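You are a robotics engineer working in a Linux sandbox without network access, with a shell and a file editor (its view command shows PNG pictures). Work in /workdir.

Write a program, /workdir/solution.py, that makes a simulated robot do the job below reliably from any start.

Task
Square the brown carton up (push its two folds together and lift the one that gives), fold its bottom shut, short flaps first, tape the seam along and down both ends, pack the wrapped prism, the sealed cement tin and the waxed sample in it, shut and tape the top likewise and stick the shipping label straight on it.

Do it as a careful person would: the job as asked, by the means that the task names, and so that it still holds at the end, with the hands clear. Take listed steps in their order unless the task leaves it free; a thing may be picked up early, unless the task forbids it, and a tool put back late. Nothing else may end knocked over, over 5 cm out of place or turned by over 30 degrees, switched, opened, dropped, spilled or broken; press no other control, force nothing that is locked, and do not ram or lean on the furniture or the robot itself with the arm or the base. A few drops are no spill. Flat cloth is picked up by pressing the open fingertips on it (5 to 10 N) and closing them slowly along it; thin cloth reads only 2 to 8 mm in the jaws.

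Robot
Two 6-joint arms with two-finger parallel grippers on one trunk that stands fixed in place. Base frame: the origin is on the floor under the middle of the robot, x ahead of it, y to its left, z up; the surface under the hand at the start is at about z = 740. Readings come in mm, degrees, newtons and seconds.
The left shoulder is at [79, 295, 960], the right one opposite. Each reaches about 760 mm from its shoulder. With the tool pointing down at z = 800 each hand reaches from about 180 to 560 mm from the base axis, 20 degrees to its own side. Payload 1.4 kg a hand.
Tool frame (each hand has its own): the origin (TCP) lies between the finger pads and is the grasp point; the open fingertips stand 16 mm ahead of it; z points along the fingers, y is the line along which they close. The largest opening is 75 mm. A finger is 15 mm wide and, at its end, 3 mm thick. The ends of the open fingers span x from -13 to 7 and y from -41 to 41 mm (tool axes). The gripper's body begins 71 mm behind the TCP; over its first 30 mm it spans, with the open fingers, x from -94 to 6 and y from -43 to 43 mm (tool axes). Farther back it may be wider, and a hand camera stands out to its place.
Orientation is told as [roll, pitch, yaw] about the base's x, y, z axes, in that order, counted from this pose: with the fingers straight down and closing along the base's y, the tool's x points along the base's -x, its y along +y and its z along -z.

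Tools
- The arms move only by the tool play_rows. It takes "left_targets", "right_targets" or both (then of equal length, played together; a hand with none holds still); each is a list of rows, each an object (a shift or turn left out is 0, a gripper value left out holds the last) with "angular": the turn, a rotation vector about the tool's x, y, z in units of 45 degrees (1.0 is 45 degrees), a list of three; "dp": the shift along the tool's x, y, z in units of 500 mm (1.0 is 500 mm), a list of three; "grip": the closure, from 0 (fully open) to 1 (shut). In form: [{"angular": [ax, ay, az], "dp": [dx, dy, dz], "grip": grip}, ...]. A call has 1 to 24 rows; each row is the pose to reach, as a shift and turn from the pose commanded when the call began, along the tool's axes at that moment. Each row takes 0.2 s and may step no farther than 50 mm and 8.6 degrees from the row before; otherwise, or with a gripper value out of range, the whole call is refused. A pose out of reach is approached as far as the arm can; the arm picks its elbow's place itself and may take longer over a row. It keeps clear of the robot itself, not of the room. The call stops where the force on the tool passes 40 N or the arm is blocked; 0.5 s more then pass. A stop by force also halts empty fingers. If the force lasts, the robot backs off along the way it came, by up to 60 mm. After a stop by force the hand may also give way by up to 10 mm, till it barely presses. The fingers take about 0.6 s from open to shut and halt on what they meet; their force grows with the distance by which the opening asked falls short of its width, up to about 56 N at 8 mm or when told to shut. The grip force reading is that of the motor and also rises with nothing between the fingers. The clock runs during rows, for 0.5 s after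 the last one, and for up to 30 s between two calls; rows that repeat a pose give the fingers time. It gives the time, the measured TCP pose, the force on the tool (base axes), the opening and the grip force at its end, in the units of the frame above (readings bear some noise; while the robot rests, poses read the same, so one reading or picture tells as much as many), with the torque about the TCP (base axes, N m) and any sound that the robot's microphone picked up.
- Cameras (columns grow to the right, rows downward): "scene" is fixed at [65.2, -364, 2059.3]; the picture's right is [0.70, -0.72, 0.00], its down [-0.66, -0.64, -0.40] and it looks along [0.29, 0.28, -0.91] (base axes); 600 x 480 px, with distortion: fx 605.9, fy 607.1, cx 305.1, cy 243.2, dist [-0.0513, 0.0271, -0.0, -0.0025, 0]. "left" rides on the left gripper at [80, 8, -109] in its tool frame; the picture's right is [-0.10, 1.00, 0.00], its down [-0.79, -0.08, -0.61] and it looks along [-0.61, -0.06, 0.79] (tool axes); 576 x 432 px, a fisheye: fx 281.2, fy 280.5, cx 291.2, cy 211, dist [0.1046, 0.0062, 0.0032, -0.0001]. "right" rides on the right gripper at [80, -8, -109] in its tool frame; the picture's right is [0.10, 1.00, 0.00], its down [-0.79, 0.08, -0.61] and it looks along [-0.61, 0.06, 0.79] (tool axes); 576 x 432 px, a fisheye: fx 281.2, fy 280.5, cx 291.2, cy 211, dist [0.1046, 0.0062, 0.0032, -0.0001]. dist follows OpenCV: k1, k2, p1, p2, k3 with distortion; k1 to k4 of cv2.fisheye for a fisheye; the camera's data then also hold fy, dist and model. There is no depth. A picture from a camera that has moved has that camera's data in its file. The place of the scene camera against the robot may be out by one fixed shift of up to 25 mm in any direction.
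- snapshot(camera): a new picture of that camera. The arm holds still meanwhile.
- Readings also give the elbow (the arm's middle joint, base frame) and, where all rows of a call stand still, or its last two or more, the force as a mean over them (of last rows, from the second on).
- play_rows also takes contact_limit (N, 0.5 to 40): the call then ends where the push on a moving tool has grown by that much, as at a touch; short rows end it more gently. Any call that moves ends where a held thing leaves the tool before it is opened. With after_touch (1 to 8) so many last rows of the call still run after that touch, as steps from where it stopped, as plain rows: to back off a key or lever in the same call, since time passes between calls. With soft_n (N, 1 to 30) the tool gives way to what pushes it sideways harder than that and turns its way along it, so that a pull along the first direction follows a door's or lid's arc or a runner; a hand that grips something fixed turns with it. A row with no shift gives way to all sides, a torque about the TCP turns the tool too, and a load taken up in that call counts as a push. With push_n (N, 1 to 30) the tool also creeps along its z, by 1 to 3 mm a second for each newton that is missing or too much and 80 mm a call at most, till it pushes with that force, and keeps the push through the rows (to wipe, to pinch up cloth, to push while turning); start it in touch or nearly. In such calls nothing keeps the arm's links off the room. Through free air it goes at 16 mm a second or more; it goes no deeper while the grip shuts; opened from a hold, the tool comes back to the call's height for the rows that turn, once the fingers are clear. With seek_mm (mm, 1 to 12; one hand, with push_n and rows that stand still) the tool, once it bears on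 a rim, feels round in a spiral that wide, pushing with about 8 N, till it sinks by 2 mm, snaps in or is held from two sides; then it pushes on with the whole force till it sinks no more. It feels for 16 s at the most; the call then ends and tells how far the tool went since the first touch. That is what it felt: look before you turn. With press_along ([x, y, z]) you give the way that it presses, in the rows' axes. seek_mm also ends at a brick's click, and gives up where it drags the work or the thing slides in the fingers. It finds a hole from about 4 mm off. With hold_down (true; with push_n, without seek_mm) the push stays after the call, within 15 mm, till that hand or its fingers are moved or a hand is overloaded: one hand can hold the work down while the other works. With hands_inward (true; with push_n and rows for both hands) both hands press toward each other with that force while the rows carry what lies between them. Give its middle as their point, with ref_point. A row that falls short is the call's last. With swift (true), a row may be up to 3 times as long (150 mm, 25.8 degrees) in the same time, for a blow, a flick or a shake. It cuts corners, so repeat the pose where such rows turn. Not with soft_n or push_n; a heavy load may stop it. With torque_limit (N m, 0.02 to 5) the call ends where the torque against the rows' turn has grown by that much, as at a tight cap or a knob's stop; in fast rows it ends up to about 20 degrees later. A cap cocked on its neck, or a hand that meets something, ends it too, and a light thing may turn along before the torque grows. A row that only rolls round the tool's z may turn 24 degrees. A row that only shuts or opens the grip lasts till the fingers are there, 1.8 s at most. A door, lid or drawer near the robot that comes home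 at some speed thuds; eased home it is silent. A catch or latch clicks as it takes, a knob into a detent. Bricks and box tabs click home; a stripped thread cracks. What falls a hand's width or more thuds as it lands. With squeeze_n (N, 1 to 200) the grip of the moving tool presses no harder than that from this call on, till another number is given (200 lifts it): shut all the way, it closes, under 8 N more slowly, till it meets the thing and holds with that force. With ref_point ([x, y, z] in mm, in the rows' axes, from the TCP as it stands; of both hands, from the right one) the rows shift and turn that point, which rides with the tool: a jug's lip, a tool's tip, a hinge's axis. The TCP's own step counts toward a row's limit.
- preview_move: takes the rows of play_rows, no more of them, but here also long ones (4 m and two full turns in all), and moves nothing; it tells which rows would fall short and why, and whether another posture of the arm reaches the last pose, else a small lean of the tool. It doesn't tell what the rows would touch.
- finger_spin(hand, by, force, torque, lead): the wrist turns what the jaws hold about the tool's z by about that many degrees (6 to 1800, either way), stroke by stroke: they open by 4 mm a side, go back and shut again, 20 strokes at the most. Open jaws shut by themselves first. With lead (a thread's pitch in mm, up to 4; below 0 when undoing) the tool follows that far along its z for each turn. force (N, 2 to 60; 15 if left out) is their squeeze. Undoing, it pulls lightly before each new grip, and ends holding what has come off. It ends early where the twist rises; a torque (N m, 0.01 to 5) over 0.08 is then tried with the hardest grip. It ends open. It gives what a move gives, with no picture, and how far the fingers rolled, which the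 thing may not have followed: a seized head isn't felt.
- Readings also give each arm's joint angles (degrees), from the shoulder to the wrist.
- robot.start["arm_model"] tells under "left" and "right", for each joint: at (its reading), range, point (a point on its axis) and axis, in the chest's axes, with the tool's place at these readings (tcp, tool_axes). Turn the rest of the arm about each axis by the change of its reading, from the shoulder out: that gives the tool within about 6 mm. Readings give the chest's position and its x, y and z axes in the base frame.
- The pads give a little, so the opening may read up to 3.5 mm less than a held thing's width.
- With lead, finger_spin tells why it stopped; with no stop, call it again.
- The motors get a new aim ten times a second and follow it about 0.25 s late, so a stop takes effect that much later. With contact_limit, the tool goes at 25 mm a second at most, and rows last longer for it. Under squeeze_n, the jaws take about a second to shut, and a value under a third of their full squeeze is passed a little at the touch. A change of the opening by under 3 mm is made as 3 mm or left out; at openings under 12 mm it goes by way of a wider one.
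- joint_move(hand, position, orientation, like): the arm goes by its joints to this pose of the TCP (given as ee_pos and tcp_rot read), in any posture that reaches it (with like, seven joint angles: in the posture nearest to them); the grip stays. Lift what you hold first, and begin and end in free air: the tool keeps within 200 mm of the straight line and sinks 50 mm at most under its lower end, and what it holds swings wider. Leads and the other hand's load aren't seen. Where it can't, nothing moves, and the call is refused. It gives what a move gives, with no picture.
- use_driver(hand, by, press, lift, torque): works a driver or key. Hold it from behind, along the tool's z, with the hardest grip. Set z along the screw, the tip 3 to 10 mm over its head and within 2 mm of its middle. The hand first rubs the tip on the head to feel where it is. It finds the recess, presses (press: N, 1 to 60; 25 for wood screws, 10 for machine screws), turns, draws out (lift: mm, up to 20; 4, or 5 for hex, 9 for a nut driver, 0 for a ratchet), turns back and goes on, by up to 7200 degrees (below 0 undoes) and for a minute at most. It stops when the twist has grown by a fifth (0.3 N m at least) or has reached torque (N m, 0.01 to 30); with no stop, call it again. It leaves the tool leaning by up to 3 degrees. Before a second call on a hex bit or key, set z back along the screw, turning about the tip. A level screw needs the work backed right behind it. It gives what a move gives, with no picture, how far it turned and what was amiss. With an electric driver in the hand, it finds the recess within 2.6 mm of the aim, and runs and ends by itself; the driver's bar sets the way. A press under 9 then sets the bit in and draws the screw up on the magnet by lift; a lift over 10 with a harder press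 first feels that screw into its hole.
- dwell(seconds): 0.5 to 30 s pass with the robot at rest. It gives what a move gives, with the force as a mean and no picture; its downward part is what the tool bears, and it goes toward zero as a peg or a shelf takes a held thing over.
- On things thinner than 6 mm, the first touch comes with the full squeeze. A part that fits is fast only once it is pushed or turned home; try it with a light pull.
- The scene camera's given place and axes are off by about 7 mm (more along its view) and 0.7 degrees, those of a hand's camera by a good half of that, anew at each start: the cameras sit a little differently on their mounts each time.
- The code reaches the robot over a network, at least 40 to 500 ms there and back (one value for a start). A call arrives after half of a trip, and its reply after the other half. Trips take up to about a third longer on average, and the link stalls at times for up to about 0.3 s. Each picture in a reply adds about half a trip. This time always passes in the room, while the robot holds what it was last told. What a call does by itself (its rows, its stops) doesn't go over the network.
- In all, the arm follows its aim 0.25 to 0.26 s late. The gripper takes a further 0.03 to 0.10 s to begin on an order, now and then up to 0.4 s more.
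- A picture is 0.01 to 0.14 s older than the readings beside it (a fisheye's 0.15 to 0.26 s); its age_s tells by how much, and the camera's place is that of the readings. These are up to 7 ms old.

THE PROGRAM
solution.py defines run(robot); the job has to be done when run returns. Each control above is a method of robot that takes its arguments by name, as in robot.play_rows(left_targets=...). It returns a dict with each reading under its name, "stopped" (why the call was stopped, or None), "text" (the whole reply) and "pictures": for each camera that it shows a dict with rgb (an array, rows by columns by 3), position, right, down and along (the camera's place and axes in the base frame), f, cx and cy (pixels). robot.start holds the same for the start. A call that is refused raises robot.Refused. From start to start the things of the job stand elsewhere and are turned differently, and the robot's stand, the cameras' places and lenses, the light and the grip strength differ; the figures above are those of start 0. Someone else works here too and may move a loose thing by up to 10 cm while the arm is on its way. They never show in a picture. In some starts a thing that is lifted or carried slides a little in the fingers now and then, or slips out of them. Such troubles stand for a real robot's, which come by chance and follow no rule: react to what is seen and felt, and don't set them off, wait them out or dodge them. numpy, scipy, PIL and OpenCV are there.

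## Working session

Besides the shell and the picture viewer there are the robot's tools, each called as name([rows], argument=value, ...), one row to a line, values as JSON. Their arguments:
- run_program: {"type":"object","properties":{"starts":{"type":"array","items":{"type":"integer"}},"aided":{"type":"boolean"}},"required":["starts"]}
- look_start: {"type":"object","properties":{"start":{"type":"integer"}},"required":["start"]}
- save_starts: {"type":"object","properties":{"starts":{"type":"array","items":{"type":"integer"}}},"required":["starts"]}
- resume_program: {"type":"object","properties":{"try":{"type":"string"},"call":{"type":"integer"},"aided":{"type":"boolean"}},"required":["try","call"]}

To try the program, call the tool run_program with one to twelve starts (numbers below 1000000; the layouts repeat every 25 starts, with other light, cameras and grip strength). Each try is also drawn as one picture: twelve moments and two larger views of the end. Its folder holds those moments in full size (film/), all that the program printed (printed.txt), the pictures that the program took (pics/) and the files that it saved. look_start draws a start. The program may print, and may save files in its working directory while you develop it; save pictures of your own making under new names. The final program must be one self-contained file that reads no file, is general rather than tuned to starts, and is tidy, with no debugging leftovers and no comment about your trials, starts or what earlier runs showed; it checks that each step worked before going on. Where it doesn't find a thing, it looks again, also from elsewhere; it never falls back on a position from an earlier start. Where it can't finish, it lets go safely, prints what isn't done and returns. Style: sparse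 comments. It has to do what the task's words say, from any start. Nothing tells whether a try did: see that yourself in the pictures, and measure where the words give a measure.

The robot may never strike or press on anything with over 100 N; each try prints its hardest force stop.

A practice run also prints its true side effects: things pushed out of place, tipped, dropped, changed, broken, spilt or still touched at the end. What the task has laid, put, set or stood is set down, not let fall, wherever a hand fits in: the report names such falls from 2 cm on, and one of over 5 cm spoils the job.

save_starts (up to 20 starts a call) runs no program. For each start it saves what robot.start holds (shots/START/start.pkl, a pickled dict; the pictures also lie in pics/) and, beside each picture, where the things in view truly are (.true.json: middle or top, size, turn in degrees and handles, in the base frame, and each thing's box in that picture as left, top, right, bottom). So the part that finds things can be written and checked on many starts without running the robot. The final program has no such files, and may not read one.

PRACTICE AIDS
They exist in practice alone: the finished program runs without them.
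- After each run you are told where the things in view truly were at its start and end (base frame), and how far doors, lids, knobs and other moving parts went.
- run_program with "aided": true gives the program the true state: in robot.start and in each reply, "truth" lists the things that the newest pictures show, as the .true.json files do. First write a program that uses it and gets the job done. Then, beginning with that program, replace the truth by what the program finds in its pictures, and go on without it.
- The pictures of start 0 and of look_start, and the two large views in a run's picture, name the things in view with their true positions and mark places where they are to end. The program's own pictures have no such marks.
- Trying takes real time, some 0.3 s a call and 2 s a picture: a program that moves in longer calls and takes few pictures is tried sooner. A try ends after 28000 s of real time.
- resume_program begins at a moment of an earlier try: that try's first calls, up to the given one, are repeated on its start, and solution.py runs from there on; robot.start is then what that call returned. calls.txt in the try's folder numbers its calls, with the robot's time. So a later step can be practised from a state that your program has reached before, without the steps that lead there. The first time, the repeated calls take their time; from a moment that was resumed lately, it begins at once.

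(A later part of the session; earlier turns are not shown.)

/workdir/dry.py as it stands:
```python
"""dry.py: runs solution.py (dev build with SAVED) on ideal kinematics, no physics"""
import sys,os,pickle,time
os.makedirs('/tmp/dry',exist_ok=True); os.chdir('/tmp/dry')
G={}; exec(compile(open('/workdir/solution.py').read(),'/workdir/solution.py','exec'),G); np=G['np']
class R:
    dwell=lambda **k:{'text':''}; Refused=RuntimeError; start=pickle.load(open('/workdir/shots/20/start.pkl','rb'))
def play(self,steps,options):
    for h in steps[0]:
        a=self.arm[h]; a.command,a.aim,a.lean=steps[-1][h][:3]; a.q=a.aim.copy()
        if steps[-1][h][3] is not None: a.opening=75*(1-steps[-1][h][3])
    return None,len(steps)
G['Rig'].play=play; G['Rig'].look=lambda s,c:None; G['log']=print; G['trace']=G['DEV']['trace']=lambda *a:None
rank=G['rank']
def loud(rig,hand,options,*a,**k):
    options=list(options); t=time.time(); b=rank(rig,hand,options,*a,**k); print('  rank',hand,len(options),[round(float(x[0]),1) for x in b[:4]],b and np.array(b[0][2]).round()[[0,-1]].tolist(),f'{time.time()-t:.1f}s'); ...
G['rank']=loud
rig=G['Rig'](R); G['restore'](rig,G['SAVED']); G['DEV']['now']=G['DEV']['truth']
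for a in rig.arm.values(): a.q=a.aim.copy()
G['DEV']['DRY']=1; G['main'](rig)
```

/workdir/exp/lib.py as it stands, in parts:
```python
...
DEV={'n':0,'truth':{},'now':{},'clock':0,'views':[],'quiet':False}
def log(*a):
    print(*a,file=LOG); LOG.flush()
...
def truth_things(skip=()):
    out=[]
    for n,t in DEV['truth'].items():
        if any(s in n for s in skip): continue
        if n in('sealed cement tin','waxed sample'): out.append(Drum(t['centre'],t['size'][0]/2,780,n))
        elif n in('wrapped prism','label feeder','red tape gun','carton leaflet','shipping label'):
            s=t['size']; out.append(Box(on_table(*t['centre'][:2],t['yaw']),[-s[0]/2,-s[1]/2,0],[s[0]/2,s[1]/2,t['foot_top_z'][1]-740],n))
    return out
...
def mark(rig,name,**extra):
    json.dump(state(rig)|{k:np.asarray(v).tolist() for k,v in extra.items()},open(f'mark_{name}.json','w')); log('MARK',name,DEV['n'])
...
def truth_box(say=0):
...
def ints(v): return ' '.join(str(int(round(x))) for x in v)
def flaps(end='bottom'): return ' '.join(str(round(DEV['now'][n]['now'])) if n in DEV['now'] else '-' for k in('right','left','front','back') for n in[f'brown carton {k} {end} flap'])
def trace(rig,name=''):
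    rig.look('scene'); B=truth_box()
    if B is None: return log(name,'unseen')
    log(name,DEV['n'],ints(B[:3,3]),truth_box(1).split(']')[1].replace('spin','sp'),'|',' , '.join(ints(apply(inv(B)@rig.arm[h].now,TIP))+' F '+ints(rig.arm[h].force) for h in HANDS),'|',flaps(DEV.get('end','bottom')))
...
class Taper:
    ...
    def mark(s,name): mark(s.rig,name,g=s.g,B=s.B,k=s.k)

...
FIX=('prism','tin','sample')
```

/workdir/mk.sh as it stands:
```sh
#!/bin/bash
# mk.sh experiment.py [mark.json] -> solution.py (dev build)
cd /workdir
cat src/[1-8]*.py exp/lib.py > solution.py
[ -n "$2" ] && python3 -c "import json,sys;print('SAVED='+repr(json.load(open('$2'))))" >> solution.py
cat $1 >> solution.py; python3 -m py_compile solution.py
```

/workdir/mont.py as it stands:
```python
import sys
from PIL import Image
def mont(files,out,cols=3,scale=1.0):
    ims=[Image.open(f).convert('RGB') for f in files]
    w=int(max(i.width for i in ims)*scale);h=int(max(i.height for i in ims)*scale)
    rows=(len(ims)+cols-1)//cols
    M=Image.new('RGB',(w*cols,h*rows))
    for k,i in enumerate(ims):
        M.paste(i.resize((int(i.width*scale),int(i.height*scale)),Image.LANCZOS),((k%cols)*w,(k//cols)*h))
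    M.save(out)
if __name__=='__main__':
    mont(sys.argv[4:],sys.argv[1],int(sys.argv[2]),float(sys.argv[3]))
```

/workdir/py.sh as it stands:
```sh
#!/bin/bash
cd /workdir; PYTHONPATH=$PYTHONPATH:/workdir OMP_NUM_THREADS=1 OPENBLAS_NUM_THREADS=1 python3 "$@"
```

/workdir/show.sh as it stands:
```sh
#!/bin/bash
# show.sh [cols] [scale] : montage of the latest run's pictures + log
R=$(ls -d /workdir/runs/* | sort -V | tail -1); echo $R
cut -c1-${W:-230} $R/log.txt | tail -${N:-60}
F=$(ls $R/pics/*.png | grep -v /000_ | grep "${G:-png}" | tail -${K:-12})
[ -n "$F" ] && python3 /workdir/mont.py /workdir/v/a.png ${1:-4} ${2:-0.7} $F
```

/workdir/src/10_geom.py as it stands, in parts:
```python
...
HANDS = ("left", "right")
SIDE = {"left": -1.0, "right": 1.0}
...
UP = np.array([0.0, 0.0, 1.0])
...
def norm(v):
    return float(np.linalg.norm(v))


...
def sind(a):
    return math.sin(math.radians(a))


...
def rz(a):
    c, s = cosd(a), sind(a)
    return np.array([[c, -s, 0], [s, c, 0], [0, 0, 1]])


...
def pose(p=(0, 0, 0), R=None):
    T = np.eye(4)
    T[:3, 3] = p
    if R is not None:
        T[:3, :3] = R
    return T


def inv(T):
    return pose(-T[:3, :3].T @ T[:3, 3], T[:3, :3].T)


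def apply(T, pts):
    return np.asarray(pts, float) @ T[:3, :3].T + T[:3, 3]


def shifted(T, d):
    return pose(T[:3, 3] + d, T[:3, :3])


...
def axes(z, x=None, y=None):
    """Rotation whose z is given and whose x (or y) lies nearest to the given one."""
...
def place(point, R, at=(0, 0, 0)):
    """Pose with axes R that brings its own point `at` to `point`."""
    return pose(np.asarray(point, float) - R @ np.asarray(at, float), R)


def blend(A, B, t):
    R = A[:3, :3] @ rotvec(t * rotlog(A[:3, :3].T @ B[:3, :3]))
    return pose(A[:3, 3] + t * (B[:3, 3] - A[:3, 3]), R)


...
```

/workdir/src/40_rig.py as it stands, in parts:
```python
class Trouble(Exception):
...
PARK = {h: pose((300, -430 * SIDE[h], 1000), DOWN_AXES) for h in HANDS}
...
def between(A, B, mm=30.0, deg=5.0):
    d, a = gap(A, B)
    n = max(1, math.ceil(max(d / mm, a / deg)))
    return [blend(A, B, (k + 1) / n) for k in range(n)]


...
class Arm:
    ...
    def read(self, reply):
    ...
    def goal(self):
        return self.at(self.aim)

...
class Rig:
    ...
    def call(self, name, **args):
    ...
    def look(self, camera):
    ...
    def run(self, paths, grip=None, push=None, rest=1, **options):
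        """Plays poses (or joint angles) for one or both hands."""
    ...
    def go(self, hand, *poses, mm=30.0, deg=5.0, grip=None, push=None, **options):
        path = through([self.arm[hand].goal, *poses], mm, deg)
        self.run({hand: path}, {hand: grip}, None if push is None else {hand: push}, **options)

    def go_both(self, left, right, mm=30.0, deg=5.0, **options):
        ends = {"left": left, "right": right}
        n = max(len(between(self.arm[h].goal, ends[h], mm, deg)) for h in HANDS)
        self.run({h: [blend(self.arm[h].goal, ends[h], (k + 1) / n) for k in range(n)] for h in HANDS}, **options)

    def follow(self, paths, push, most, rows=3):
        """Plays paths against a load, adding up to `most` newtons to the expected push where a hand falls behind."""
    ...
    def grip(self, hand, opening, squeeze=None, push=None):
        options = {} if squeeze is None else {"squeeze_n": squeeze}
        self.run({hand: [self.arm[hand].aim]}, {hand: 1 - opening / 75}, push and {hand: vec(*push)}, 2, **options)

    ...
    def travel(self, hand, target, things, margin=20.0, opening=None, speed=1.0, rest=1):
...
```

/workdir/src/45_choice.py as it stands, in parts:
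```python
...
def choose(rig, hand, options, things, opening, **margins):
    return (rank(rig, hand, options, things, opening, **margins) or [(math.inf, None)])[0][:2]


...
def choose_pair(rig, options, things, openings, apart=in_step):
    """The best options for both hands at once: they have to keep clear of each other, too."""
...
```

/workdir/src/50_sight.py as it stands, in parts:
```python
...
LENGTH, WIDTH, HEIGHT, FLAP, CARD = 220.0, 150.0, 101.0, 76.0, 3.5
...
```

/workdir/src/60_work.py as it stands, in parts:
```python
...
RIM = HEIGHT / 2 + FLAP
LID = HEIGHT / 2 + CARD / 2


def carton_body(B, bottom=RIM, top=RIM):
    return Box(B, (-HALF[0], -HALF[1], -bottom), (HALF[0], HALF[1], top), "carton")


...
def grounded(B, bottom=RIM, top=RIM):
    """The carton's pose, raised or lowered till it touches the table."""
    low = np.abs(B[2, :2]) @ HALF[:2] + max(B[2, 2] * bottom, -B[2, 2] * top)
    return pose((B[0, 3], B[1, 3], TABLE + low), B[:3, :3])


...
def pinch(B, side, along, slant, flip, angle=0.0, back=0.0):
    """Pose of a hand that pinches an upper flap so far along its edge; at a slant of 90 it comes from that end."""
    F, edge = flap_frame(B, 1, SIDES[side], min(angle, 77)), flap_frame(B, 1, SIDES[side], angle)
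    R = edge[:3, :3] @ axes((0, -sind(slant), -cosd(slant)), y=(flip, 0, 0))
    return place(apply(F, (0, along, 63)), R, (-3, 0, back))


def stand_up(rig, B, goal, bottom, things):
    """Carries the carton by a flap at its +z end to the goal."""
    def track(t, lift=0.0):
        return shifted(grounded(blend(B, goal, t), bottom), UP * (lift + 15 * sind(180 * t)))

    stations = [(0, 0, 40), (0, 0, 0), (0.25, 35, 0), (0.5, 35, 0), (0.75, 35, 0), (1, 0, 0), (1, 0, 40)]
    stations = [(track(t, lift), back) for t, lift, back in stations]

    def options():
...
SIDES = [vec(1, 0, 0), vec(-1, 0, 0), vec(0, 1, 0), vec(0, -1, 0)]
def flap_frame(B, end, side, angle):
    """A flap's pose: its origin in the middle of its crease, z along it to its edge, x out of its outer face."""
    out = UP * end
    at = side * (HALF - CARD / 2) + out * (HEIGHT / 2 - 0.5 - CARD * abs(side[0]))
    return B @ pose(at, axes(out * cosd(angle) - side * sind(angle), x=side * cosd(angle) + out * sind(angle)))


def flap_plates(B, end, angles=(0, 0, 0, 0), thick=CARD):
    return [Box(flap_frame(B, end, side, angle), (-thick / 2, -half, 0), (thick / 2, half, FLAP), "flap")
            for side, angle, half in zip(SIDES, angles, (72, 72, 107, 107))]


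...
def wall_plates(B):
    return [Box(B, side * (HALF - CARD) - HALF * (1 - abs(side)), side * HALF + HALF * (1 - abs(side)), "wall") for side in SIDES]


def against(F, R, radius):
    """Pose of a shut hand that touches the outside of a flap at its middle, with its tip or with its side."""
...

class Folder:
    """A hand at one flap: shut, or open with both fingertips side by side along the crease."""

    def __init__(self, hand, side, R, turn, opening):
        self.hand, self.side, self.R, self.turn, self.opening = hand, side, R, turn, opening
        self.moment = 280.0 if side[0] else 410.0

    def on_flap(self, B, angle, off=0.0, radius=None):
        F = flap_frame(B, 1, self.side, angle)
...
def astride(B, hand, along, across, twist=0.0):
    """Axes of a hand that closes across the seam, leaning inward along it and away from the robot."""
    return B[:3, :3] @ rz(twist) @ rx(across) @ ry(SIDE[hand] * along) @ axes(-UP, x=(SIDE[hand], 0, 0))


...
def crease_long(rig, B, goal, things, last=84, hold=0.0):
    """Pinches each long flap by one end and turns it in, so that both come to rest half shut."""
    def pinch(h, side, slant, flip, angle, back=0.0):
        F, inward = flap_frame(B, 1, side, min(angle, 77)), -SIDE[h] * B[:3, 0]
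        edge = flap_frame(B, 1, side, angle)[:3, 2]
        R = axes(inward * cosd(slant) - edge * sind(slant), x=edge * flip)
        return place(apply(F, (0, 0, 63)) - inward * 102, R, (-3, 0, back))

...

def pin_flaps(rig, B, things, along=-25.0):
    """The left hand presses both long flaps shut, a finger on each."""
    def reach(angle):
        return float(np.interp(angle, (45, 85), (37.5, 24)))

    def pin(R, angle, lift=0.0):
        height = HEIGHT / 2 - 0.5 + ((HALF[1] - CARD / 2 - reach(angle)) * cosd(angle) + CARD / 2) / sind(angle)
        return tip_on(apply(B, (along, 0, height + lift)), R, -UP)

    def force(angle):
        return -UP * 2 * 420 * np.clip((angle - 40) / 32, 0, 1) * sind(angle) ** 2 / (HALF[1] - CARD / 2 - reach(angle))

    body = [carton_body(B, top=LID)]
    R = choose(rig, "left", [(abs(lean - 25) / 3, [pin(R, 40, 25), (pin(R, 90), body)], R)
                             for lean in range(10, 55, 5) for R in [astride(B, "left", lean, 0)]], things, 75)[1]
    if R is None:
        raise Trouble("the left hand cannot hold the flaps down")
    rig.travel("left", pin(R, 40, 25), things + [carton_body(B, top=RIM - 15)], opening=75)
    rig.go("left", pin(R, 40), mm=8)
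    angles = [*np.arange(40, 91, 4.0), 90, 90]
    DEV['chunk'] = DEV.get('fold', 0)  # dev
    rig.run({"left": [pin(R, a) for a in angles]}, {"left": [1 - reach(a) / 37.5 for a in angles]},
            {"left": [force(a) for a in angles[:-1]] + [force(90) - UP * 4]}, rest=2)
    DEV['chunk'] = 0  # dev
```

```bash
cd /workdir && K=20 ./show.sh 5 0.55
```

```text
/workdir/runs/092_start20
stand left (3, 0, -15, 1)
pinched 2.7 203 499 -79 854  yaw 57.2 sp -91.6 tip -88.9 th 89.0 | 1 -76 95 F -2 1 1 , -144 401 -10 F 0 0 -1 | 1 1 1 0
MARK up 209
wrapped prism [(19, 'left', 15, '-20 48'), (20, 'left', 8, '14 48'), (21, 'left', 15, '20 48'), (21, 'left', 0, '-11 48')]
wrapped prism opening 39.9
above [-0.9  0.8 -5.6] [-0.3 -3.3  0.7]
wrapped prism centre=[444.0, 18.0, 969.0] yaw=62.0 tilt=20 foot_top_z=[942.0, 997.0] [445.   20.1 968.8]
in [-1.3  1.9 -5. ] [-3.4  1.7 -5.2]
down [-0.6 -0.1 -3.4] [-3.1  0.3 -0.6]
 221 414 15 792  yaw -112.5 sp 0.0 tip -0.0 th 89.0 | -22 38 -20 F -1 0 -3 , 454 63 198 F 0 1 -2 | - 1 1 -1
wrapped prism centre=[455.0, 15.0, 773.0] yaw=61.0 tilt=19 foot_top_z=[747.0, 799.0]
 226 414 15 792  yaw -112.5 sp -0.0 tip -0.0 th 89.0 | -17 33 176 F -2 3 0 , 454 62 198 F -1 0 -2 | 1 1 1 0
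wrapped prism centre=[457.0, 15.0, 767.0] yaw=63.0 tilt=0 foot_top_z=[747.0, 787.0] [466.   15.  767.4] [-1.9  3.3 -0.5]
sealed cement tin [(17, 'left', -40, '76 -8'), (17, 'left', 20, '40 -22'), (28, 'left', -40, '-66 -8'), (79, 'left', 20, '-35 -31')]
sealed cement tin opening 52.8
above [-3.8  2.5 -2.8] [ 1.5  0.3 -0.2]
sealed cement tin centre=[380.0, -54.0, 966.0] yaw=118.0 tilt=2 foot_top_z=[944.0, 987.0] [382.1 -53.6 963.1]
in [ 0.4 -0.4  0.1] [ 0.3  1.4 -1.4]
down [0.4 1.8 1.1] [ 1.  -2.3  5.1]
 237 414 14 792  yaw -112.5 sp -0.0 tip 0.0 th 89.0 | 85 -8 -16 F 0 2 1 , 454 62 198 F 0 0 -1 | -6 - 1 0
sealed cement tin centre=[378.0, -57.0, 778.0] yaw=118.0 tilt=3 foot_top_z=[756.0, 799.0]
 242 414 13 792  yaw -112.2 sp -0.0 tip 0.0 th 89.0 | 70 -9 175 F -4 2 -1 , 454 59 198 F 0 1 -2 | -1 1 1 0
sealed cement tin centre=[377.0, -57.0, 767.0] yaw=122.0 tilt=0 foot_top_z=[747.0, 787.0] [377.8 -52.8 767.5] [-3.5  1.8 -1.3]
waxed sample [(24, 'left', 20, '19 -14'), (28, 'left', -40, '-76 -12'), (47, 'left', -40, '9 -25'), (73, 'left', 20, '-51 -16')]
waxed sample opening 49.0
above [-3.6  2.1 -2.7] [-1.7  0.4 -1.3]
waxed sample centre=[402.0, 2.0, 964.0] yaw=-173.0 tilt=3 foot_top_z=[943.0, 986.0] [401.   -1.7 962.5]
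in [ 0.7 -0.2 -0.5] [-0.1  1.8 -1.2]
254 t554 l [404 -4 799] e[ 8.8 -3.6 13.6]/2.4 F[-1 1 2] o49.0 g53 ['the left forearm leant on something, up to 5 N']
down [-0.6  1.1  2.3] [ 8.8 -3.6 13.6]
 255 414 13 792  yaw -112.3 sp -0.0 tip -0.0 th 89.0 | 23 -3 -9 F -1 1 2 , 454 60 198 F 0 1 -1 | -1 1 -2 0
waxed sample centre=[406.0, 0.0, 787.0] yaw=-173.0 tilt=0 foot_top_z=[766.0, 807.0]
257 t555 l [405 -5 799] e[ 9.5 -4.3 13.3]/2.7 F[-1 1 4] o58.9 g0 ['the left forearm leant on something, up to 5 N']
 260 414 13 792  yaw -112.3 sp 0.0 tip 0.0 th 89.0 | 14 -12 176 F -2 1 -1 , 453 60 198 F -1 1 -1 | -1 -1 -2 0
waxed sample centre=[406.0, 1.0, 765.0] yaw=-173.0 tilt=5 foot_top_z=[743.0, 788.0] [394.1   1.3 767.6] [-2.5  0.8 -1.2]
 263 414 13 792  yaw -112.3 sp -0.1 tip 0.0 th 89.0 | -335 -267 193 F 2 1 1 , 453 60 198 F 0 0 -1 | -1 -1 - 0
MARK packed 263
```

View /workdir/v/a.png

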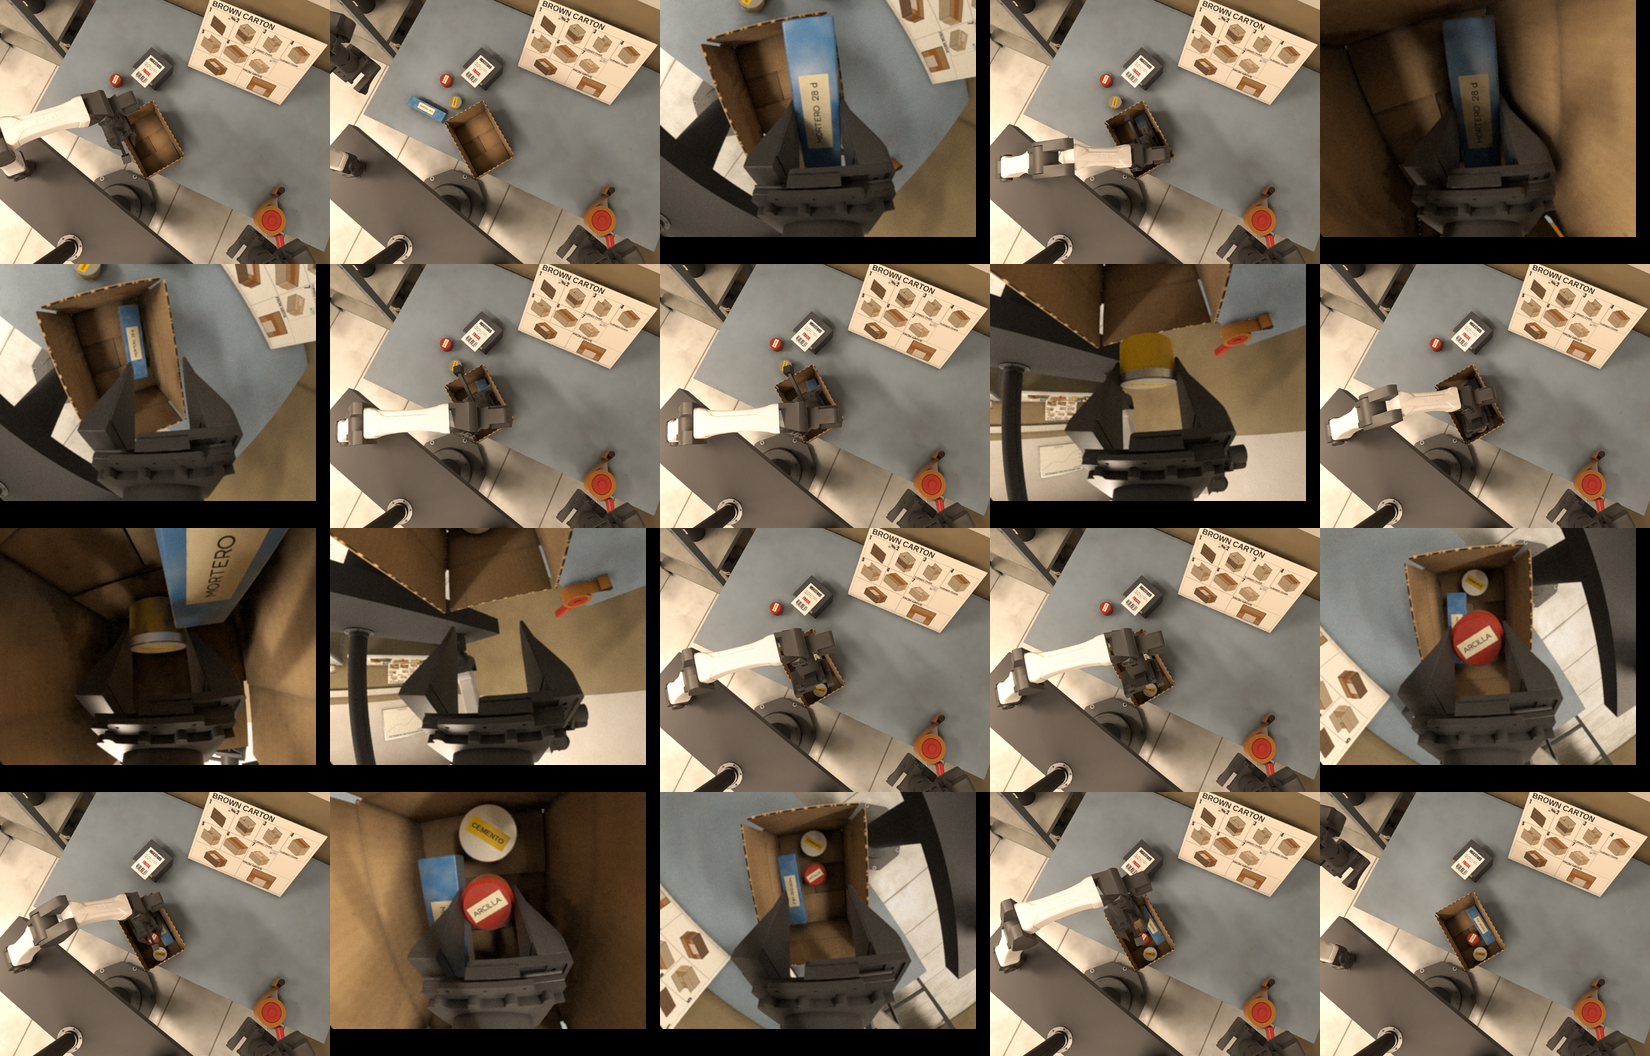

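```bash
cd /workdir; cat exp/e22.py; grep -n "def " exp/old_60_work.py; sed -n '/def fold_pair/,/^def [a-z]/p' exp/old_60_work.py | head -60
```

```text
def main(rig):
    DEV['quiet']=True; rig.look('scene'); B=upright(truth_box()); TH=truth_things()
    def P(h,a,off=0):
        side=int(h=='left'); pt,into=on_flap(B,side,a,0,52,off)
        return tip_on(pt,astride(B,h,30,10)@rz(-SIDE[h]*10),into),into
    for h in HANDS: rig.travel(h,P(h,50,15)[0],TH+[carton_body(B)],opening=0)
    def to(a0,a1,F,n=8):
        A=np.linspace(a0,a1,n); rig.run({h:[P(h,a)[0] for a in A] for h in HANDS},push={h:[P(h,a)[1]*np.interp(a,*F) for a in A] for h in HANDS})
    F=([70,130,138],[0,3,4]); to(55,140,F); rig.call('dwell',seconds=20); to(140,45,F); trace(rig,'rest'); mark(rig,'short')
    B=upright(truth_box())
    def P(h,a,off=0):
        side=2+int(h=='left'); pt,into=on_flap(B,side,a,0,56,off)
        return tip_on(pt,astride(B,h,38,15 if side==3 else -5),into),into
    for h in HANDS: log(check(rig,h,P(h,0,15)[0],0,TH)); rig.travel(h,P(h,0,15)[0],TH+[carton_body(B)],opening=0)
    rest=0
    for top,wait in((92,0),(92,20),(92,30),(115,0),(115,30),(115,30)):
        F=([rest,rest+55],[0.5,5]); to(rest-5,top,F,int((top-rest)/5)+2); trace(rig,f'in {top} {wait}')
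        if wait: t=time.time(); rig.call('dwell',seconds=wait); trace(rig,f'held {time.time()-t:.0f}')
        to(top,rest-10,([top-30,top],[0,2])); trace(rig,'rest'); rest=min(DEV['now'][f'brown carton {k} bottom flap']['now'] for k in('front','back'))
    rig.call('dwell',seconds=30); trace(rig,'later'); mark(rig,'long')
8:def carton_body(B, bottom=RIM, top=RIM):
12:def resting(xy, yaw, spin, bottom, lift=0.0):
19:def heading(B):
23:def turn_track(B, xy, yaw, by, bottom):
26:    def track(t):
32:def end_hold(rig, hand, spot, track, by, bottom, things, tries=600):
38:    def hold(leans, roll, t, B):
44:    def options():
53:def turn_over(rig, B, xy, yaw, by, bottom, things, spots, skew=0.0, squeeze=7.0):
65:    def both(t, lift=0.0, off=0.0):
69:    def play(steps, rest=1):
90:def flap_frame(B, end, side, angle):
97:def flap_plates(B, end, angles=(0, 0, 0, 0), thick=CARD):
102:def drag_flat(rig, C, goal, things, press=5.0):
106:        def hold(spot, R, t, z=0.0):
110:        def options():
125:    def force(h, t, down, ahead):
132:def flat_body(C):
136:def wall_plates(B):
140:def fold_pair(rig, B, end, pair, angles, last, things, radius=58.0):
142:    def plates(angle):
147:    def touch(side, leans, angle, off=0.0):
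154:    def options(sign, h):
179:def upright(B):
184:def astride(B, hand, along, across, twist=0.0):
189:def finger_on(point, R, toward, opening, way):
194:def on_flap(B, side, angle, u, radius, off=0.0):
206:def crease_push(angle):
210:def shut_long_flaps(rig, B, hooker, things):
214:    def shape(*angles):
217:    def hook(along, t):
222:    def press(R, side, u, radius, angle, off=0.0):
226:    def hook_options():
231:    def short_options():
236:    def near_options():
242:    def pull(R, u, angle, off=0.0):
246:    def far_options():
252:    def play(times):
def fold_pair(rig, B, end, pair, angles, last, things, radius=58.0):
    """Folds two opposite flaps (0: the short ones, 1: the long ones) inward at once, so that the pushes cancel."""
    def plates(angle):
        now = list(angles)
        now[2 * pair:2 * pair + 2] = angle, angle
        return wall_plates(B) + flap_plates(B, end, now)

    def touch(side, leans, angle, off=0.0):
        F = flap_frame(B, end, side, angle)
        R = rotvec(np.cross(leans[0][:, 2], UP) * leans[1] * angle / last) @ leans[0]
        return tip_on(apply(F, (CARD / 2 + off, 0, radius)), R, -F[:3, 0]), -F[:3, 0]

    stations = [(a, off, plates(a)) for a, off in ((0, 18), (0, 0), (last / 2, 0), (last, 0))]

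    def options(sign, h):
        inward = -SIDE[h] * B[:3, 0]
        side = SIDES[2 * pair] * SIDE[h] * sign
        for _ in range(500):
            R = leaning(rig.rng, inward * 0.75 - UP, 30)
            way = functools.partial(touch, side, (R, rig.rng.uniform(-20, 5)))
            yield abs(R[:, 2] @ B[:3, 1]) * 10, [(way(a, off)[0], body) for a, off, body in stations], way

    cost, ways = min((choose_pair(rig, functools.partial(options, sign), things, dict.fromkeys(HANDS, 0))
                      for sign in (1, -1)[:pair + 1]), key=lambda b: b[0])
    log("fold", pair, cost)  # dev
    if ways is None:
        raise Trouble("the flaps are out of reach")
    for h in HANDS:
        rig.travel(h, ways[h](0, 18)[0], things + [carton_body(B)], opening=0)
    force = (2.6, 3.8)[pair]
    steps = ([(0, off, 0) for off in (12, 6, 0)] + [(a, 0, force * min(1, a / 55)) for a in np.linspace(5, last, round(last / 5))]
             + [(last, 0, force)] * 2 + [(last - a, a / 4, force * (1 - a / 55)) for a in range(5, 56, 10)])
    DEV['chunk'] = DEV.get('fold')  # dev
    rig.run({h: [ways[h](a, off)[0] for a, off, _ in steps] for h in HANDS},
            push={h: [ways[h](a, off)[1] * f for a, off, f in steps] for h in HANDS})
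    DEV['chunk'] = 0  # dev
    rig.go_both(*[shifted(rig.arm[h].goal, UP * 50 + SIDE[h] * B[:3, 0] * 60) for h in HANDS])


def upright(B):
```

```bash
cd /workdir && cp src/60_work.py exp/old2_60_work.py && python3 - <<'E'
p='src/60_work.py'; s=open(p).read()
a=s.index('def stand_up'); b=s.index('SIDES = ')
s=s[:a]+'''def sliding(B, goal, at, weight):
    """The wrench, about the point `at`, that makes a carton of this weight slide from B to the goal."""
    feet = apply(B, [(x, y, 0) for x in (-70, 70) for y in (-45, 45)])
    ways = apply(goal @ inv(B), feet) - feet
    forces = ways / (np.linalg.norm(ways, axis=1)[:, None] + 1e-6) * 0.45 * weight / 4
    return np.r_[forces.sum(0), 0, 0, np.cross(feet - at, forces)[:, 2].sum() / 1000]


def slide_held(rig, hand, B, goal, weight):
    grasp, track = inv(B) @ rig.arm[hand].goal, [B] + between(B, goal, 8, 3)
    forces = [sliding(a, b, (a @ grasp)[:3, 3], weight) for a, b in zip(track, track[1:])]
    rig.run({hand: [T @ grasp for T in track + [goal] * 2]}, push={hand: [forces[0] / 2] + forces + [forces[-1], np.zeros(6)]}, rest=2)


def carry(rig, B, goal, bottom, things, weight=EMPTY):
    """Takes the open carton by a flap at its +z end to the goal: through the air if it has to turn over, else sliding."""
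    clear = 35.0 * (B[2, 2] < 0.9)

    def track(t, up=0.0):
        return shifted(grounded(blend(B, goal, t), bottom), UP * up * clear * (1 + 0.4 * sind(180 * t)))

    stations = [(0, 0, 40), (0, 0, 0), (0.25, 1, 0), (0.5, 1, 0), (0.75, 1, 0), (1, 0, 0), (1, 0, 40)]
    stations = [(track(t, up), back) for t, up, back in stations]

    def options():
        for side, along in ((0, 0), (1, 0), *itertools.product((2, 3), (-50, 0, 50))):
            rest = [[carton_body(T, bottom, HEIGHT / 2)] + [p for k, p in enumerate(flap_plates(T, 1, thick=30)) if k != side] for T, _ in stations]
            for slant, flip in itertools.product(range(-60, 61, 15), (1, -1)):
                poses = [pinch(T, side, along, slant, flip, 0, back) for T, back in stations]
                yield abs(slant) / 15 + abs(along) / 30 + 6 * (side < 2), zip(poses, rest), (side, along, slant, flip)

    (_, grasp), h = min(((choose(rig, h, options(), things, 36), h) for h in HANDS), key=lambda found: found[0][0])
    log("carry", h, grasp)  # dev
    if grasp is None:
        raise Trouble("no hold for moving the carton")

    def held(t, up=0.0, back=0.0):
        return pinch(track(t, up), *grasp, 0, back)

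    def bearing(t, up):
        return min(1, 2 * up) * np.r_[UP, np.cross(track(t)[:3, 3] - held(t)[:3, 3], UP) / 1000] * weight

    rig.travel(h, held(0, back=40), things + [carton_body(B, bottom)], opening=36)
    rig.go(h, held(0), mm=10)
    rig.grip(h, 0)
    trace(rig, f"pinched {rig.arm[h].opening}"); DEV['chunk'] = DEV.get('tumble')  # dev
    if clear:
        steps = ([(0, k / 5) for k in range(1, 6)] + [(t, 1) for t in np.linspace(0, 1, len(between(B, goal, 12, 4)))]
                 + [(1, k / 8) for k in range(8, -1, -1)])
        rig.run({h: [held(*step) for step in steps]}, push={h: [bearing(*step) for step in steps]}, rest=2)
    else:
        slide_held(rig, h, B, goal, weight)
    DEV['chunk'] = 0  # dev
    rig.run({h: [held(1, back=back) for back in (0, 0, 0, 10, 25, 40)]}, {h: 1 - 36 / 75})


'''+s[b:]
s=s.replace("LID = HEIGHT / 2 + CARD / 2\n","LID = HEIGHT / 2 + CARD / 2\nEMPTY, FULL = 1.5, 9.0\n")
a=s.index('class Folder'); b=s.index('def upright')
s=s[:a]+'''def fold_short(rig, B, last, hold, things):
    """Pushes both short flaps in at once, well past shut, and holds them there till their creases have set."""
    def touch(h, R, angle, off=0.0):
        F = flap_frame(B, 1, SIDES[0] * SIDE[h], angle)
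        return shifted(against(F, R, np.interp(angle, (90, 120), (58, 52))), F[:3, 0] * off)

    def force(h, angle):
        return -flap_frame(B, 1, SIDES[0] * SIDE[h], angle)[:3, 0] * np.interp(angle, (0, 30), (0, 4))

    def options(h):
        near = wall_plates(B) + flap_plates(B, 1)[2:]
        for _ in range(150):
            along, across, spin = rig.rng.uniform((20, -20, -25), (172 - last, 20, 25))
            way = functools.partial(touch, h, astride(B, h, along, across) @ rz(spin))
            yield abs(across) / 5 + abs(spin) / 10, [(T, near) for T in (way(0, 15), way(50), way(90), way(last))], way

    cost, ways = choose_pair(rig, options, things, dict.fromkeys(HANDS, 0))
    log("short", cost)  # dev
    if ways is None:
        raise Trouble("the short flaps are out of reach")
    for h in HANDS:
        rig.travel(h, ways[h](0, 15), things + [carton_body(B)], opening=0)
    rig.go_both(*[ways[h](0) for h in HANDS], mm=5)
    angles = np.linspace(0, last, 29)[1:]
    DEV['chunk'] = DEV.get('fold', 0)  # dev
    rig.follow({h: [ways[h](a) for a in angles] for h in HANDS}, {h: [force(h, a) for a in angles] for h in HANDS}, 2, 4)
    DEV['chunk'] = 0  # dev
    for _ in range(hold // 20):
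        rig.call("dwell", seconds=20)
    trace(rig, "in")  # dev
    rig.run({h: [ways[h](a, (last - a) / 4) for a in np.linspace(last, 65, 8)] for h in HANDS})
    rig.go_both(*[shifted(rig.arm[h].goal, UP * 65) for h in HANDS])
    trace(rig, "rest")  # dev


'''+s[b:]
a=s.index('def finger_on'); b=s.index('def pin_flaps')
s=s[:a]+'''def crease_long(rig, B, goal, things, weight, last=84, hold=5.0):
    """Pinches each long flap by one end and turns it in, so that both come to rest half shut; then slides the carton."""
    def options(h, side):
        body, end = [carton_body(B, top=HEIGHT / 2 - 12)], np.sign(flap_frame(B, 1, SIDES[side], 0)[:3, 1] @ B[:3, 0]) * SIDE[h]
        for slant, flip in itertools.product(range(45, 116, 5), (1, -1)):
            way = functools.partial(pinch, B, side, end * 102, end * slant, flip)
            steps = [(way(*at), body) for at in ((0, 40), (0,), (20,), (40, 40), (40,), (60,), (last,), (60,), (40,))]
            if h == "left":
                steps += [blend(B, goal, t) @ inv(B) @ way(40, back) for t, back in ((0.2, 0), (0.6, 0), (1, 0), (1, 40))]
            yield abs(slant - 75) / 10, steps, way

    found = min(({h: choose(rig, h, options(h, side), things, 4) for h, side in zip(HANDS, sides)} for sides in ((2, 3), (3, 2))),
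                key=lambda f: sum(cost for cost, _ in f.values()))
    log("crease", [(h, round(c, 1), w and w.args[1:]) for h, (c, w) in found.items()])  # dev
    ways = {h: way for h, (_, way) in found.items()}
    if None in ways.values():
        raise Trouble("the long flaps are out of reach")
    for h in HANDS:
        rig.travel(h, ways[h](0, 40), things + [carton_body(B)], opening=36)
    rig.go_both(*[ways[h](0) for h in HANDS], mm=10)
    rig.run({h: [ways[h](0)] for h in HANDS}, {h: 1 for h in HANDS}, rest=3)
    trace(rig, "shut " + str([a.opening for a in rig.arm.values()]))  # dev
    angles = np.linspace(0, last, 22)
    DEV['chunk'] = DEV.get('fold', 0)  # dev
    rig.run({h: [ways[h](a) for a in angles] for h in HANDS}, push={h: [-UP * 3 * sind(a) for a in angles] for h in HANDS})
    DEV['chunk'] = 0  # dev
    rig.call("dwell", seconds=hold)
    rig.run({h: [ways[h](a) for a in np.linspace(last, 40, 8)] for h in HANDS})

    def let_go(h, D):
        rig.run({h: [D @ ways[h](40, back) for back in (0, 0, 0, 10, 25, 40)]}, {h: 1 - 30 / 75})

    let_go("right", pose())
    rig.travel("right", PARK["right"], things + [carton_body(B)])
    slide_held(rig, "left", B, goal, weight)
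    let_go("left", goal @ inv(B))
    trace(rig, "rest")  # dev


'''+s[b:]
open(p,'w').write(s)
E
cat > exp/e36.py <<'E'
def main(rig):
    DEV['quiet']=True; DEV['end']='top'; rig.look('scene'); TH=truth_things(FIX); goal=grounded(pose((440,-30,0),rz(-90)),LID); box=lambda: goal if 'DRY' in DEV else truth_box()
    carry(rig,truth_box(),goal,LID,TH,FULL); trace(rig,'moved'); mark(rig,'moved'); DEV['fold']=8
    fold_short(rig,box(),128,60,TH); mark(rig,'short')
    crease_long(rig,box(),grounded(pose((470,-60,0),rz(-30)),LID),TH,FULL); mark(rig,'long')
E
./mk.sh exp/e36.py runs/092_start20/mark_packed.json && ./py.sh dry.py 2>&1 | cut -c1-170 | tail -40
```

```text
  rank left 144 [1.0] [[43.0, 19.0, 89.0, 61.0, 78.0, -67.0], [49.0, 31.0, 70.0, 61.0, 82.0, -38.0]] 0.0s
  rank right 144 [1.0] [[50.0, 32.0, 71.0, 63.0, 86.0, -17.0], [40.0, 25.0, 81.0, 64.0, 79.0, -49.0]] 0.0s
carry left (3, 0, -15, -1)
MARK moved 263
  rank left 150 [0.2, 0.3, 0.5, 0.6] [[18.0, 21.0, 98.0, 41.0, 53.0, -64.0], [27.0, 32.0, 103.0, 19.0, 56.0, -53.0]] 0.0s
  rank right 150 [0.2, 0.5, 0.6, 0.7] [[12.0, 26.0, 89.0, 59.0, 62.0, -77.0], [22.0, 35.0, 95.0, 39.0, 64.0, -66.0]] 0.0s
short 0.4121834136291977
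MARK short 266
  rank left 30 [] [] 0.0s
  rank right 30 [] [] 0.0s
  rank left 30 [] [] 0.0s
  rank right 30 [12.3] [[-4.0, 55.0, 67.0, 68.0, 26.0, 80.0], [0.0, 40.0, 113.0, -12.0, 26.0, 90.0]] 0.0s
crease [('left', inf, None), ('right', inf, None)]
Traceback (most recent call last):
  File "/workdir/dry.py", line 19, in <module>
    G['DEV']['DRY']=1; G['main'](rig)
                       ~~~~~~~~~^^^^^
  File "/workdir/solution.py", line 1651, in main
    crease_long(rig,box(),grounded(pose((470,-60,0),rz(-30)),LID),TH,FULL); mark(rig,'long')
    ~~~~~~~~~~~^^^^^^^^^^^^^^^^^^^^^^^^^^^^^^^^^^^^^^^^^^^^^^^^^^^^^^^^^^^
  File "/workdir/solution.py", line 1215, in crease_long
    raise Trouble("the long flaps are out of reach")
Trouble: the long flaps are out of reach
```

resume_program(try="092_start20", call=263, aided=true)

```text
start 20: the program ran to its end; ended at 665 s after 32 calls; force stops 0; side effects: none; picture: runs/093_start20/film.png
truly, at the start (base frame, mm): brown carton middle [463.0, -23.0, 742.0], turned -74.0 degrees; wrapped prism middle [385.0, 274.0, 760.0], turned -79.0 degrees; brown carton inside top [420.0, -35.0, 818.0], turned -74.0 degrees; sealed cement tin middle [476.0, 202.0, 760.0], turned -155.0 degrees; waxed sample middle [526.0, 292.0, 760.0], turned -165.0 degrees; shipping label middle [624.0, 200.0, 815.0], turned -95.0 degrees; brown carton left bottom flap middle [371.0, -13.0, 748.0], turned to 0.0 degrees (shut 90.0, open 0.0); brown carton front bottom flap middle [377.0, -48.0, 742.0], turned to 0.0 degrees (shut 90.0, open 0.0); brown carton left wall middle [453.0, 11.0, 748.0], turned to 2.0 degrees (shut 90.0, open 0.0); brown carton back bottom flap middle [419.0, -191.0, 751.0], turned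 to 0.0 degrees (shut 90.0, open 0.0); brown carton back wall middle [505.0, -167.0, 751.0], turned to 178.0 degrees (shut 90.0, open 0.0); brown carton left top flap middle [534.0, 35.0, 748.0], turned to 0.0 degrees (shut 90.0, open 0.0); brown carton front top flap middle [548.0, 2.0, 742.0], turned to 0.0 degrees (shut 90.0, open 0.0); label feeder middle [650.0, 198.0, 777.0], turned -95.0 degrees; brown carton back top flap middle [590.0, -142.0, 751.0], turned to 0.0 degrees (shut 90.0, open 0.0)
truly, at the end (base frame, mm): brown carton middle [523.0, -32.0, 792.0], turned -91.0 degrees; wrapped prism middle [496.0, -16.0, 767.0], turned 91.0 degrees; brown carton inside top [446.0, -31.0, 748.0], turned -91.0 degrees; waxed sample middle [442.0, -46.0, 765.0], turned -152.0 degrees; shipping label middle [624.0, 200.0, 815.0], turned -95.0 degrees; brown carton left top flap middle [448.0, 43.0, 848.0], turned to 75.9 degrees (shut 90.0, open 0.0); brown carton right top flap middle [444.0, -107.0, 848.0], turned to 77.1 degrees (shut 90.0, open 0.0); brown carton back top flap middle [368.0, -32.0, 881.0], turned to -1.0 degrees (shut 90.0, open 0.0); brown carton front top flap middle [524.0, -32.0, 881.0], turned to -1.4 degrees (shut 90.0, open 0.0); brown carton left wall middle [448.0, 80.0, 792.0], turned to 89.0 degrees (shut 90.0, open 0.0); brown carton right wall middle [444.0, -144.0, 792.0], turned to 89.0 degrees (shut 90.0, open 0.0); brown carton back wall middle [369.0, -32.0, 792.0], turned to 91.0 degrees (shut 90.0, open 0.0); brown carton left bottom flap middle [448.0, 42.0, 745.0], turned to 89.7 degrees (shut 90.0, open 0.0); brown carton front bottom flap middle [484.0, -32.0, 742.0], turned to 90.0 degrees (shut 90.0, open 0.0);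 brown carton back bottom flap middle [407.0, -33.0, 742.0], turned to 90.0 degrees (shut 90.0, open 0.0); label feeder middle [650.0, 198.0, 777.0], turned -95.0 degrees
truly, parts that move: brown carton left bottom flap turns from 90 (shut) to 0 (open) degrees: 0 at the start, 0 to 89.9 on the way, 89.7 at the end; brown carton front bottom flap turns from 90 (shut) to 0 (open) degrees: 0 at the start, 0 to 90.3 on the way, 90 at the end; brown carton left wall turns from 90 (shut) to 0 (open) degrees: 2 at the start, 2 to 89 on the way, 89 at the end; brown carton back bottom flap turns from 90 (shut) to 0 (open) degrees: 0 at the start, 0 to 90.3 on the way, 90 at the end; brown carton back wall turns from 90 (shut) to 0 (open) degrees: 178 at the start, 91 to 178 on the way, 91 at the end; brown carton left top flap turns from 90 (shut) to 0 (open) degrees: 0 at the start, -0.8 to 125.9 on the way, 75.9 at the end; brown carton front top flap turns from 90 (shut) to 0 (open) degrees: 0 at the start, -2.8 to 1.1 on the way, -1.4 at the end; brown carton back top flap turns from 90 (shut) to 0 (open) degrees: 0 at the start, -1.5 to 0.3 on the way, -1 at the end
```

```bash
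cd /workdir && G=xx ./show.sh 5 0.55
```

```text
/workdir/runs/093_start20
carry left (3, 0, -15, -1)
pinched 2.7 268 415 13 792  yaw -112.3 sp 0.0 tip -0.0 th 89.0 | 3 -76 98 F 1 1 3 , 453 60 198 F 0 0 -2 | -1 -1 -2 0
moved 271 446 -32 792  yaw -91.0 sp 0.0 tip 0.0 th 89.0 | -6 -82 136 F 0 0 -2 , 400 -141 198 F -1 0 -2 | -1 -1 -2 -1
MARK moved 271
short 0.4121834136291977
 276 446 -32 792  yaw -91.0 sp -0.0 tip -0.0 th 89.0 | -104 0 102 F -2 3 0 , 106 0 104 F -4 -3 0 | 10 10 -2 -1
 278 446 -32 792  yaw -91.0 sp -0.0 tip -0.0 th 89.0 | -85 -1 94 F -1 4 2 , 89 0 94 F -2 -6 2 | 29 30 -2 -1
 280 446 -32 792  yaw -91.0 sp 0.0 tip 0.0 th 89.0 | -68 -1 81 F 0 4 5 , 70 0 78 F 0 -4 3 | 55 50 -2 -1
 282 446 -32 792  yaw -91.0 sp 0.0 tip -0.0 th 89.0 | -60 -1 67 F 0 3 4 , 64 0 66 F 1 -4 5 | 71 71 -2 -1
 284 446 -32 792  yaw -91.0 sp 0.0 tip -0.0 th 89.0 | -58 -1 49 F 0 3 6 , 61 -1 50 F -1 -3 6 | 95 93 -2 -1
 286 446 -32 792  yaw -91.0 sp 0.0 tip 0.0 th 89.0 | -56 1 37 F 1 -1 3 , 57 5 37 F 1 2 4 | 109 107 -2 -1
 288 446 -32 792  yaw -91.0 sp 0.0 tip 0.0 th 89.0 | -60 -3 23 F -1 -2 3 , 60 -3 22 F 1 2 3 | 126 125 -2 -1
in 292 446 -32 792  yaw -91.0 sp 0.0 tip 0.0 th 89.0 | -61 -4 21 F 0 -2 3 , 61 -3 20 F 0 2 3 | 128 126 -1 -1
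rest 295 446 -32 792  yaw -91.0 sp 0.0 tip -0.1 th 89.0 | -67 1 152 F -1 -1 -1 , 67 -4 153 F 0 1 -2 | 77 76 -1 -1
MARK short 295
crease [('left', inf, None), ('right', inf, None)]
Traceback (most recent call last):
  File "solution.py", line 1514, in run
    try: main(rig)
         ~~~~^^^^^
  File "solution.py", line 1651, in main
    crease_long(rig,box(),grounded(pose((470,-60,0),rz(-30)),LID),TH,FULL); mark(rig,'long')
    ~~~~~~~~~~~^^^^^^^^^^^^^^^^^^^^^^^^^^^^^^^^^^^^^^^^^^^^^^^^^^^^^^^^^^^
  File "solution.py", line 1215, in crease_long
    raise Trouble("the long flaps are out of reach")
<run_path>.Trouble: the long flaps are out of reach
```

```bash
cd /workdir; cat > exp/e37.py <<'E'
def main(rig):
    DEV['quiet']=True; DEV['end']='top'; rig.look('scene'); TH=truth_things(FIX); B=truth_box(); h='right'
    rig.travel('left',PARK['left'],TH+[carton_body(B)])
    def P(d,x=0): return place(apply(B,(x,-26,48.2-d)),B[:3,:3]@axes(-UP,x=(0,-1,0)),(0,0,16))
    for op,x in((30,0),(45,0),(60,0),(75,0),(45,8),(75,8)):
        rig.travel(h,P(-30,x),TH+wall_plates(B)+flap_plates(B,1)[2:],opening=op); o=''
        for d in {30:(35,45,52),45:(25,35,45),60:(15,25,35),75:(0,10,20)}[op]:
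            rig.go(h,P(d,x),mm=5); rig.look(h); a=rig.arm[h]; o+=f"| {d}: {ints(apply(inv(B)@a.now,(0,0,16))-(0,0,48.2))} F{ints(a.force[2:])} fl {flaps('top')} "
        log(op,x,o); rig.go(h,P(-30,x),mm=10)
E
./mk.sh exp/e37.py runs/093_start20/mark_short.json
```

```text
(no output)
```

resume_program(try="093_start20", call=295, aided=true)

```text
start 20: the program ran to its end; ended at 729 s after 50 calls; force stops 0; side effects: none; picture: runs/094_start20/film.png
truly, at the start (base frame, mm): brown carton middle [463.0, -23.0, 742.0], turned -74.0 degrees; wrapped prism middle [385.0, 274.0, 760.0], turned -79.0 degrees; brown carton inside top [420.0, -35.0, 818.0], turned -74.0 degrees; sealed cement tin middle [476.0, 202.0, 760.0], turned -155.0 degrees; waxed sample middle [526.0, 292.0, 760.0], turned -165.0 degrees; shipping label middle [624.0, 200.0, 815.0], turned -95.0 degrees; brown carton left bottom flap middle [371.0, -13.0, 748.0], turned to 0.0 degrees (shut 90.0, open 0.0); brown carton front bottom flap middle [377.0, -48.0, 742.0], turned to 0.0 degrees (shut 90.0, open 0.0); brown carton left wall middle [453.0, 11.0, 748.0], turned to 2.0 degrees (shut 90.0, open 0.0); brown carton back bottom flap middle [419.0, -191.0, 751.0], turned to 0.0 degrees (shut 90.0, open 0.0); brown carton back wall middle [505.0, -167.0, 751.0], turned to 178.0 degrees (shut 90.0, open 0.0); brown carton left top flap middle [534.0, 35.0, 748.0], turned to 0.0 degrees (shut 90.0, open 0.0); brown carton front top flap middle [548.0, 2.0, 742.0], turned to 0.0 degrees (shut 90.0, open 0.0); label feeder middle [650.0, 198.0, 777.0], turned -95.0 degrees; brown carton back top flap middle [590.0, -142.0, 751.0], turned to 0.0 degrees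 (shut 90.0, open 0.0)
truly, at the end (base frame, mm): brown carton middle [523.0, -32.0, 792.0], turned -91.0 degrees; wrapped prism middle [496.0, -16.0, 767.0], turned 91.0 degrees; brown carton inside top [446.0, -31.0, 748.0], turned -91.0 degrees; waxed sample middle [443.0, -46.0, 765.0], turned -152.0 degrees; shipping label middle [624.0, 200.0, 815.0], turned -95.0 degrees; brown carton back top flap middle [368.0, -32.0, 881.0], turned to -1.0 degrees (shut 90.0, open 0.0); brown carton right top flap middle [444.0, -107.0, 848.0], turned to 77.1 degrees (shut 90.0, open 0.0); brown carton left top flap middle [448.0, 43.0, 848.0], turned to 75.9 degrees (shut 90.0, open 0.0); brown carton back wall middle [369.0, -32.0, 792.0], turned to 90.9 degrees (shut 90.0, open 0.0); brown carton front top flap middle [524.0, -32.0, 881.0], turned to -1.4 degrees (shut 90.0, open 0.0); brown carton right wall middle [444.0, -144.0, 792.0], turned to 89.1 degrees (shut 90.0, open 0.0); brown carton back bottom flap middle [407.0, -32.0, 742.0], turned to 90.0 degrees (shut 90.0, open 0.0); brown carton right bottom flap middle [444.0, -106.0, 745.0], turned to 89.7 degrees (shut 90.0, open 0.0); brown carton left wall middle [448.0, 80.0, 792.0], turned to 89.1 degrees (shut 90.0, open 0.0); brown carton front bottom flap middle [484.0, -32.0, 742.0], turned to 90.0 degrees (shut 90.0, open 0.0); brown carton left bottom flap middle [448.0, 42.0, 745.0], turned to 89.7 degrees (shut 90.0, open 0.0)
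truly, parts that move: brown carton left bottom flap turns from 90 (shut) to 0 (open) degrees: 0 at the start, 0 to 89.9 on the way, 89.7 at the end; brown carton front bottom flap turns from 90 (shut) to 0 (open) degrees: 0 at the start, 0 to 90.2 on the way, 90 at the end; brown carton left wall turns from 90 (shut) to 0 (open) degrees: 2 at the start, 2 to 89.1 on the way, 89.1 at the end; brown carton back bottom flap turns from 90 (shut) to 0 (open) degrees: 0 at the start, 0 to 90.1 on the way, 90 at the end; brown carton back wall turns from 90 (shut) to 0 (open) degrees: 178 at the start, 90.9 to 178 on the way, 90.9 at the end; brown carton left top flap turns from 90 (shut) to 0 (open) degrees: 0 at the start, -0.8 to 125.9 on the way, 75.9 at the end; brown carton front top flap turns from 90 (shut) to 0 (open) degrees: 0 at the start, -1.5 to 0 on the way, -1.4 at the end; brown carton back top flap turns from 90 (shut) to 0 (open) degrees: 0 at the start, -1 to 0.3 on the way, -1 at the end
```

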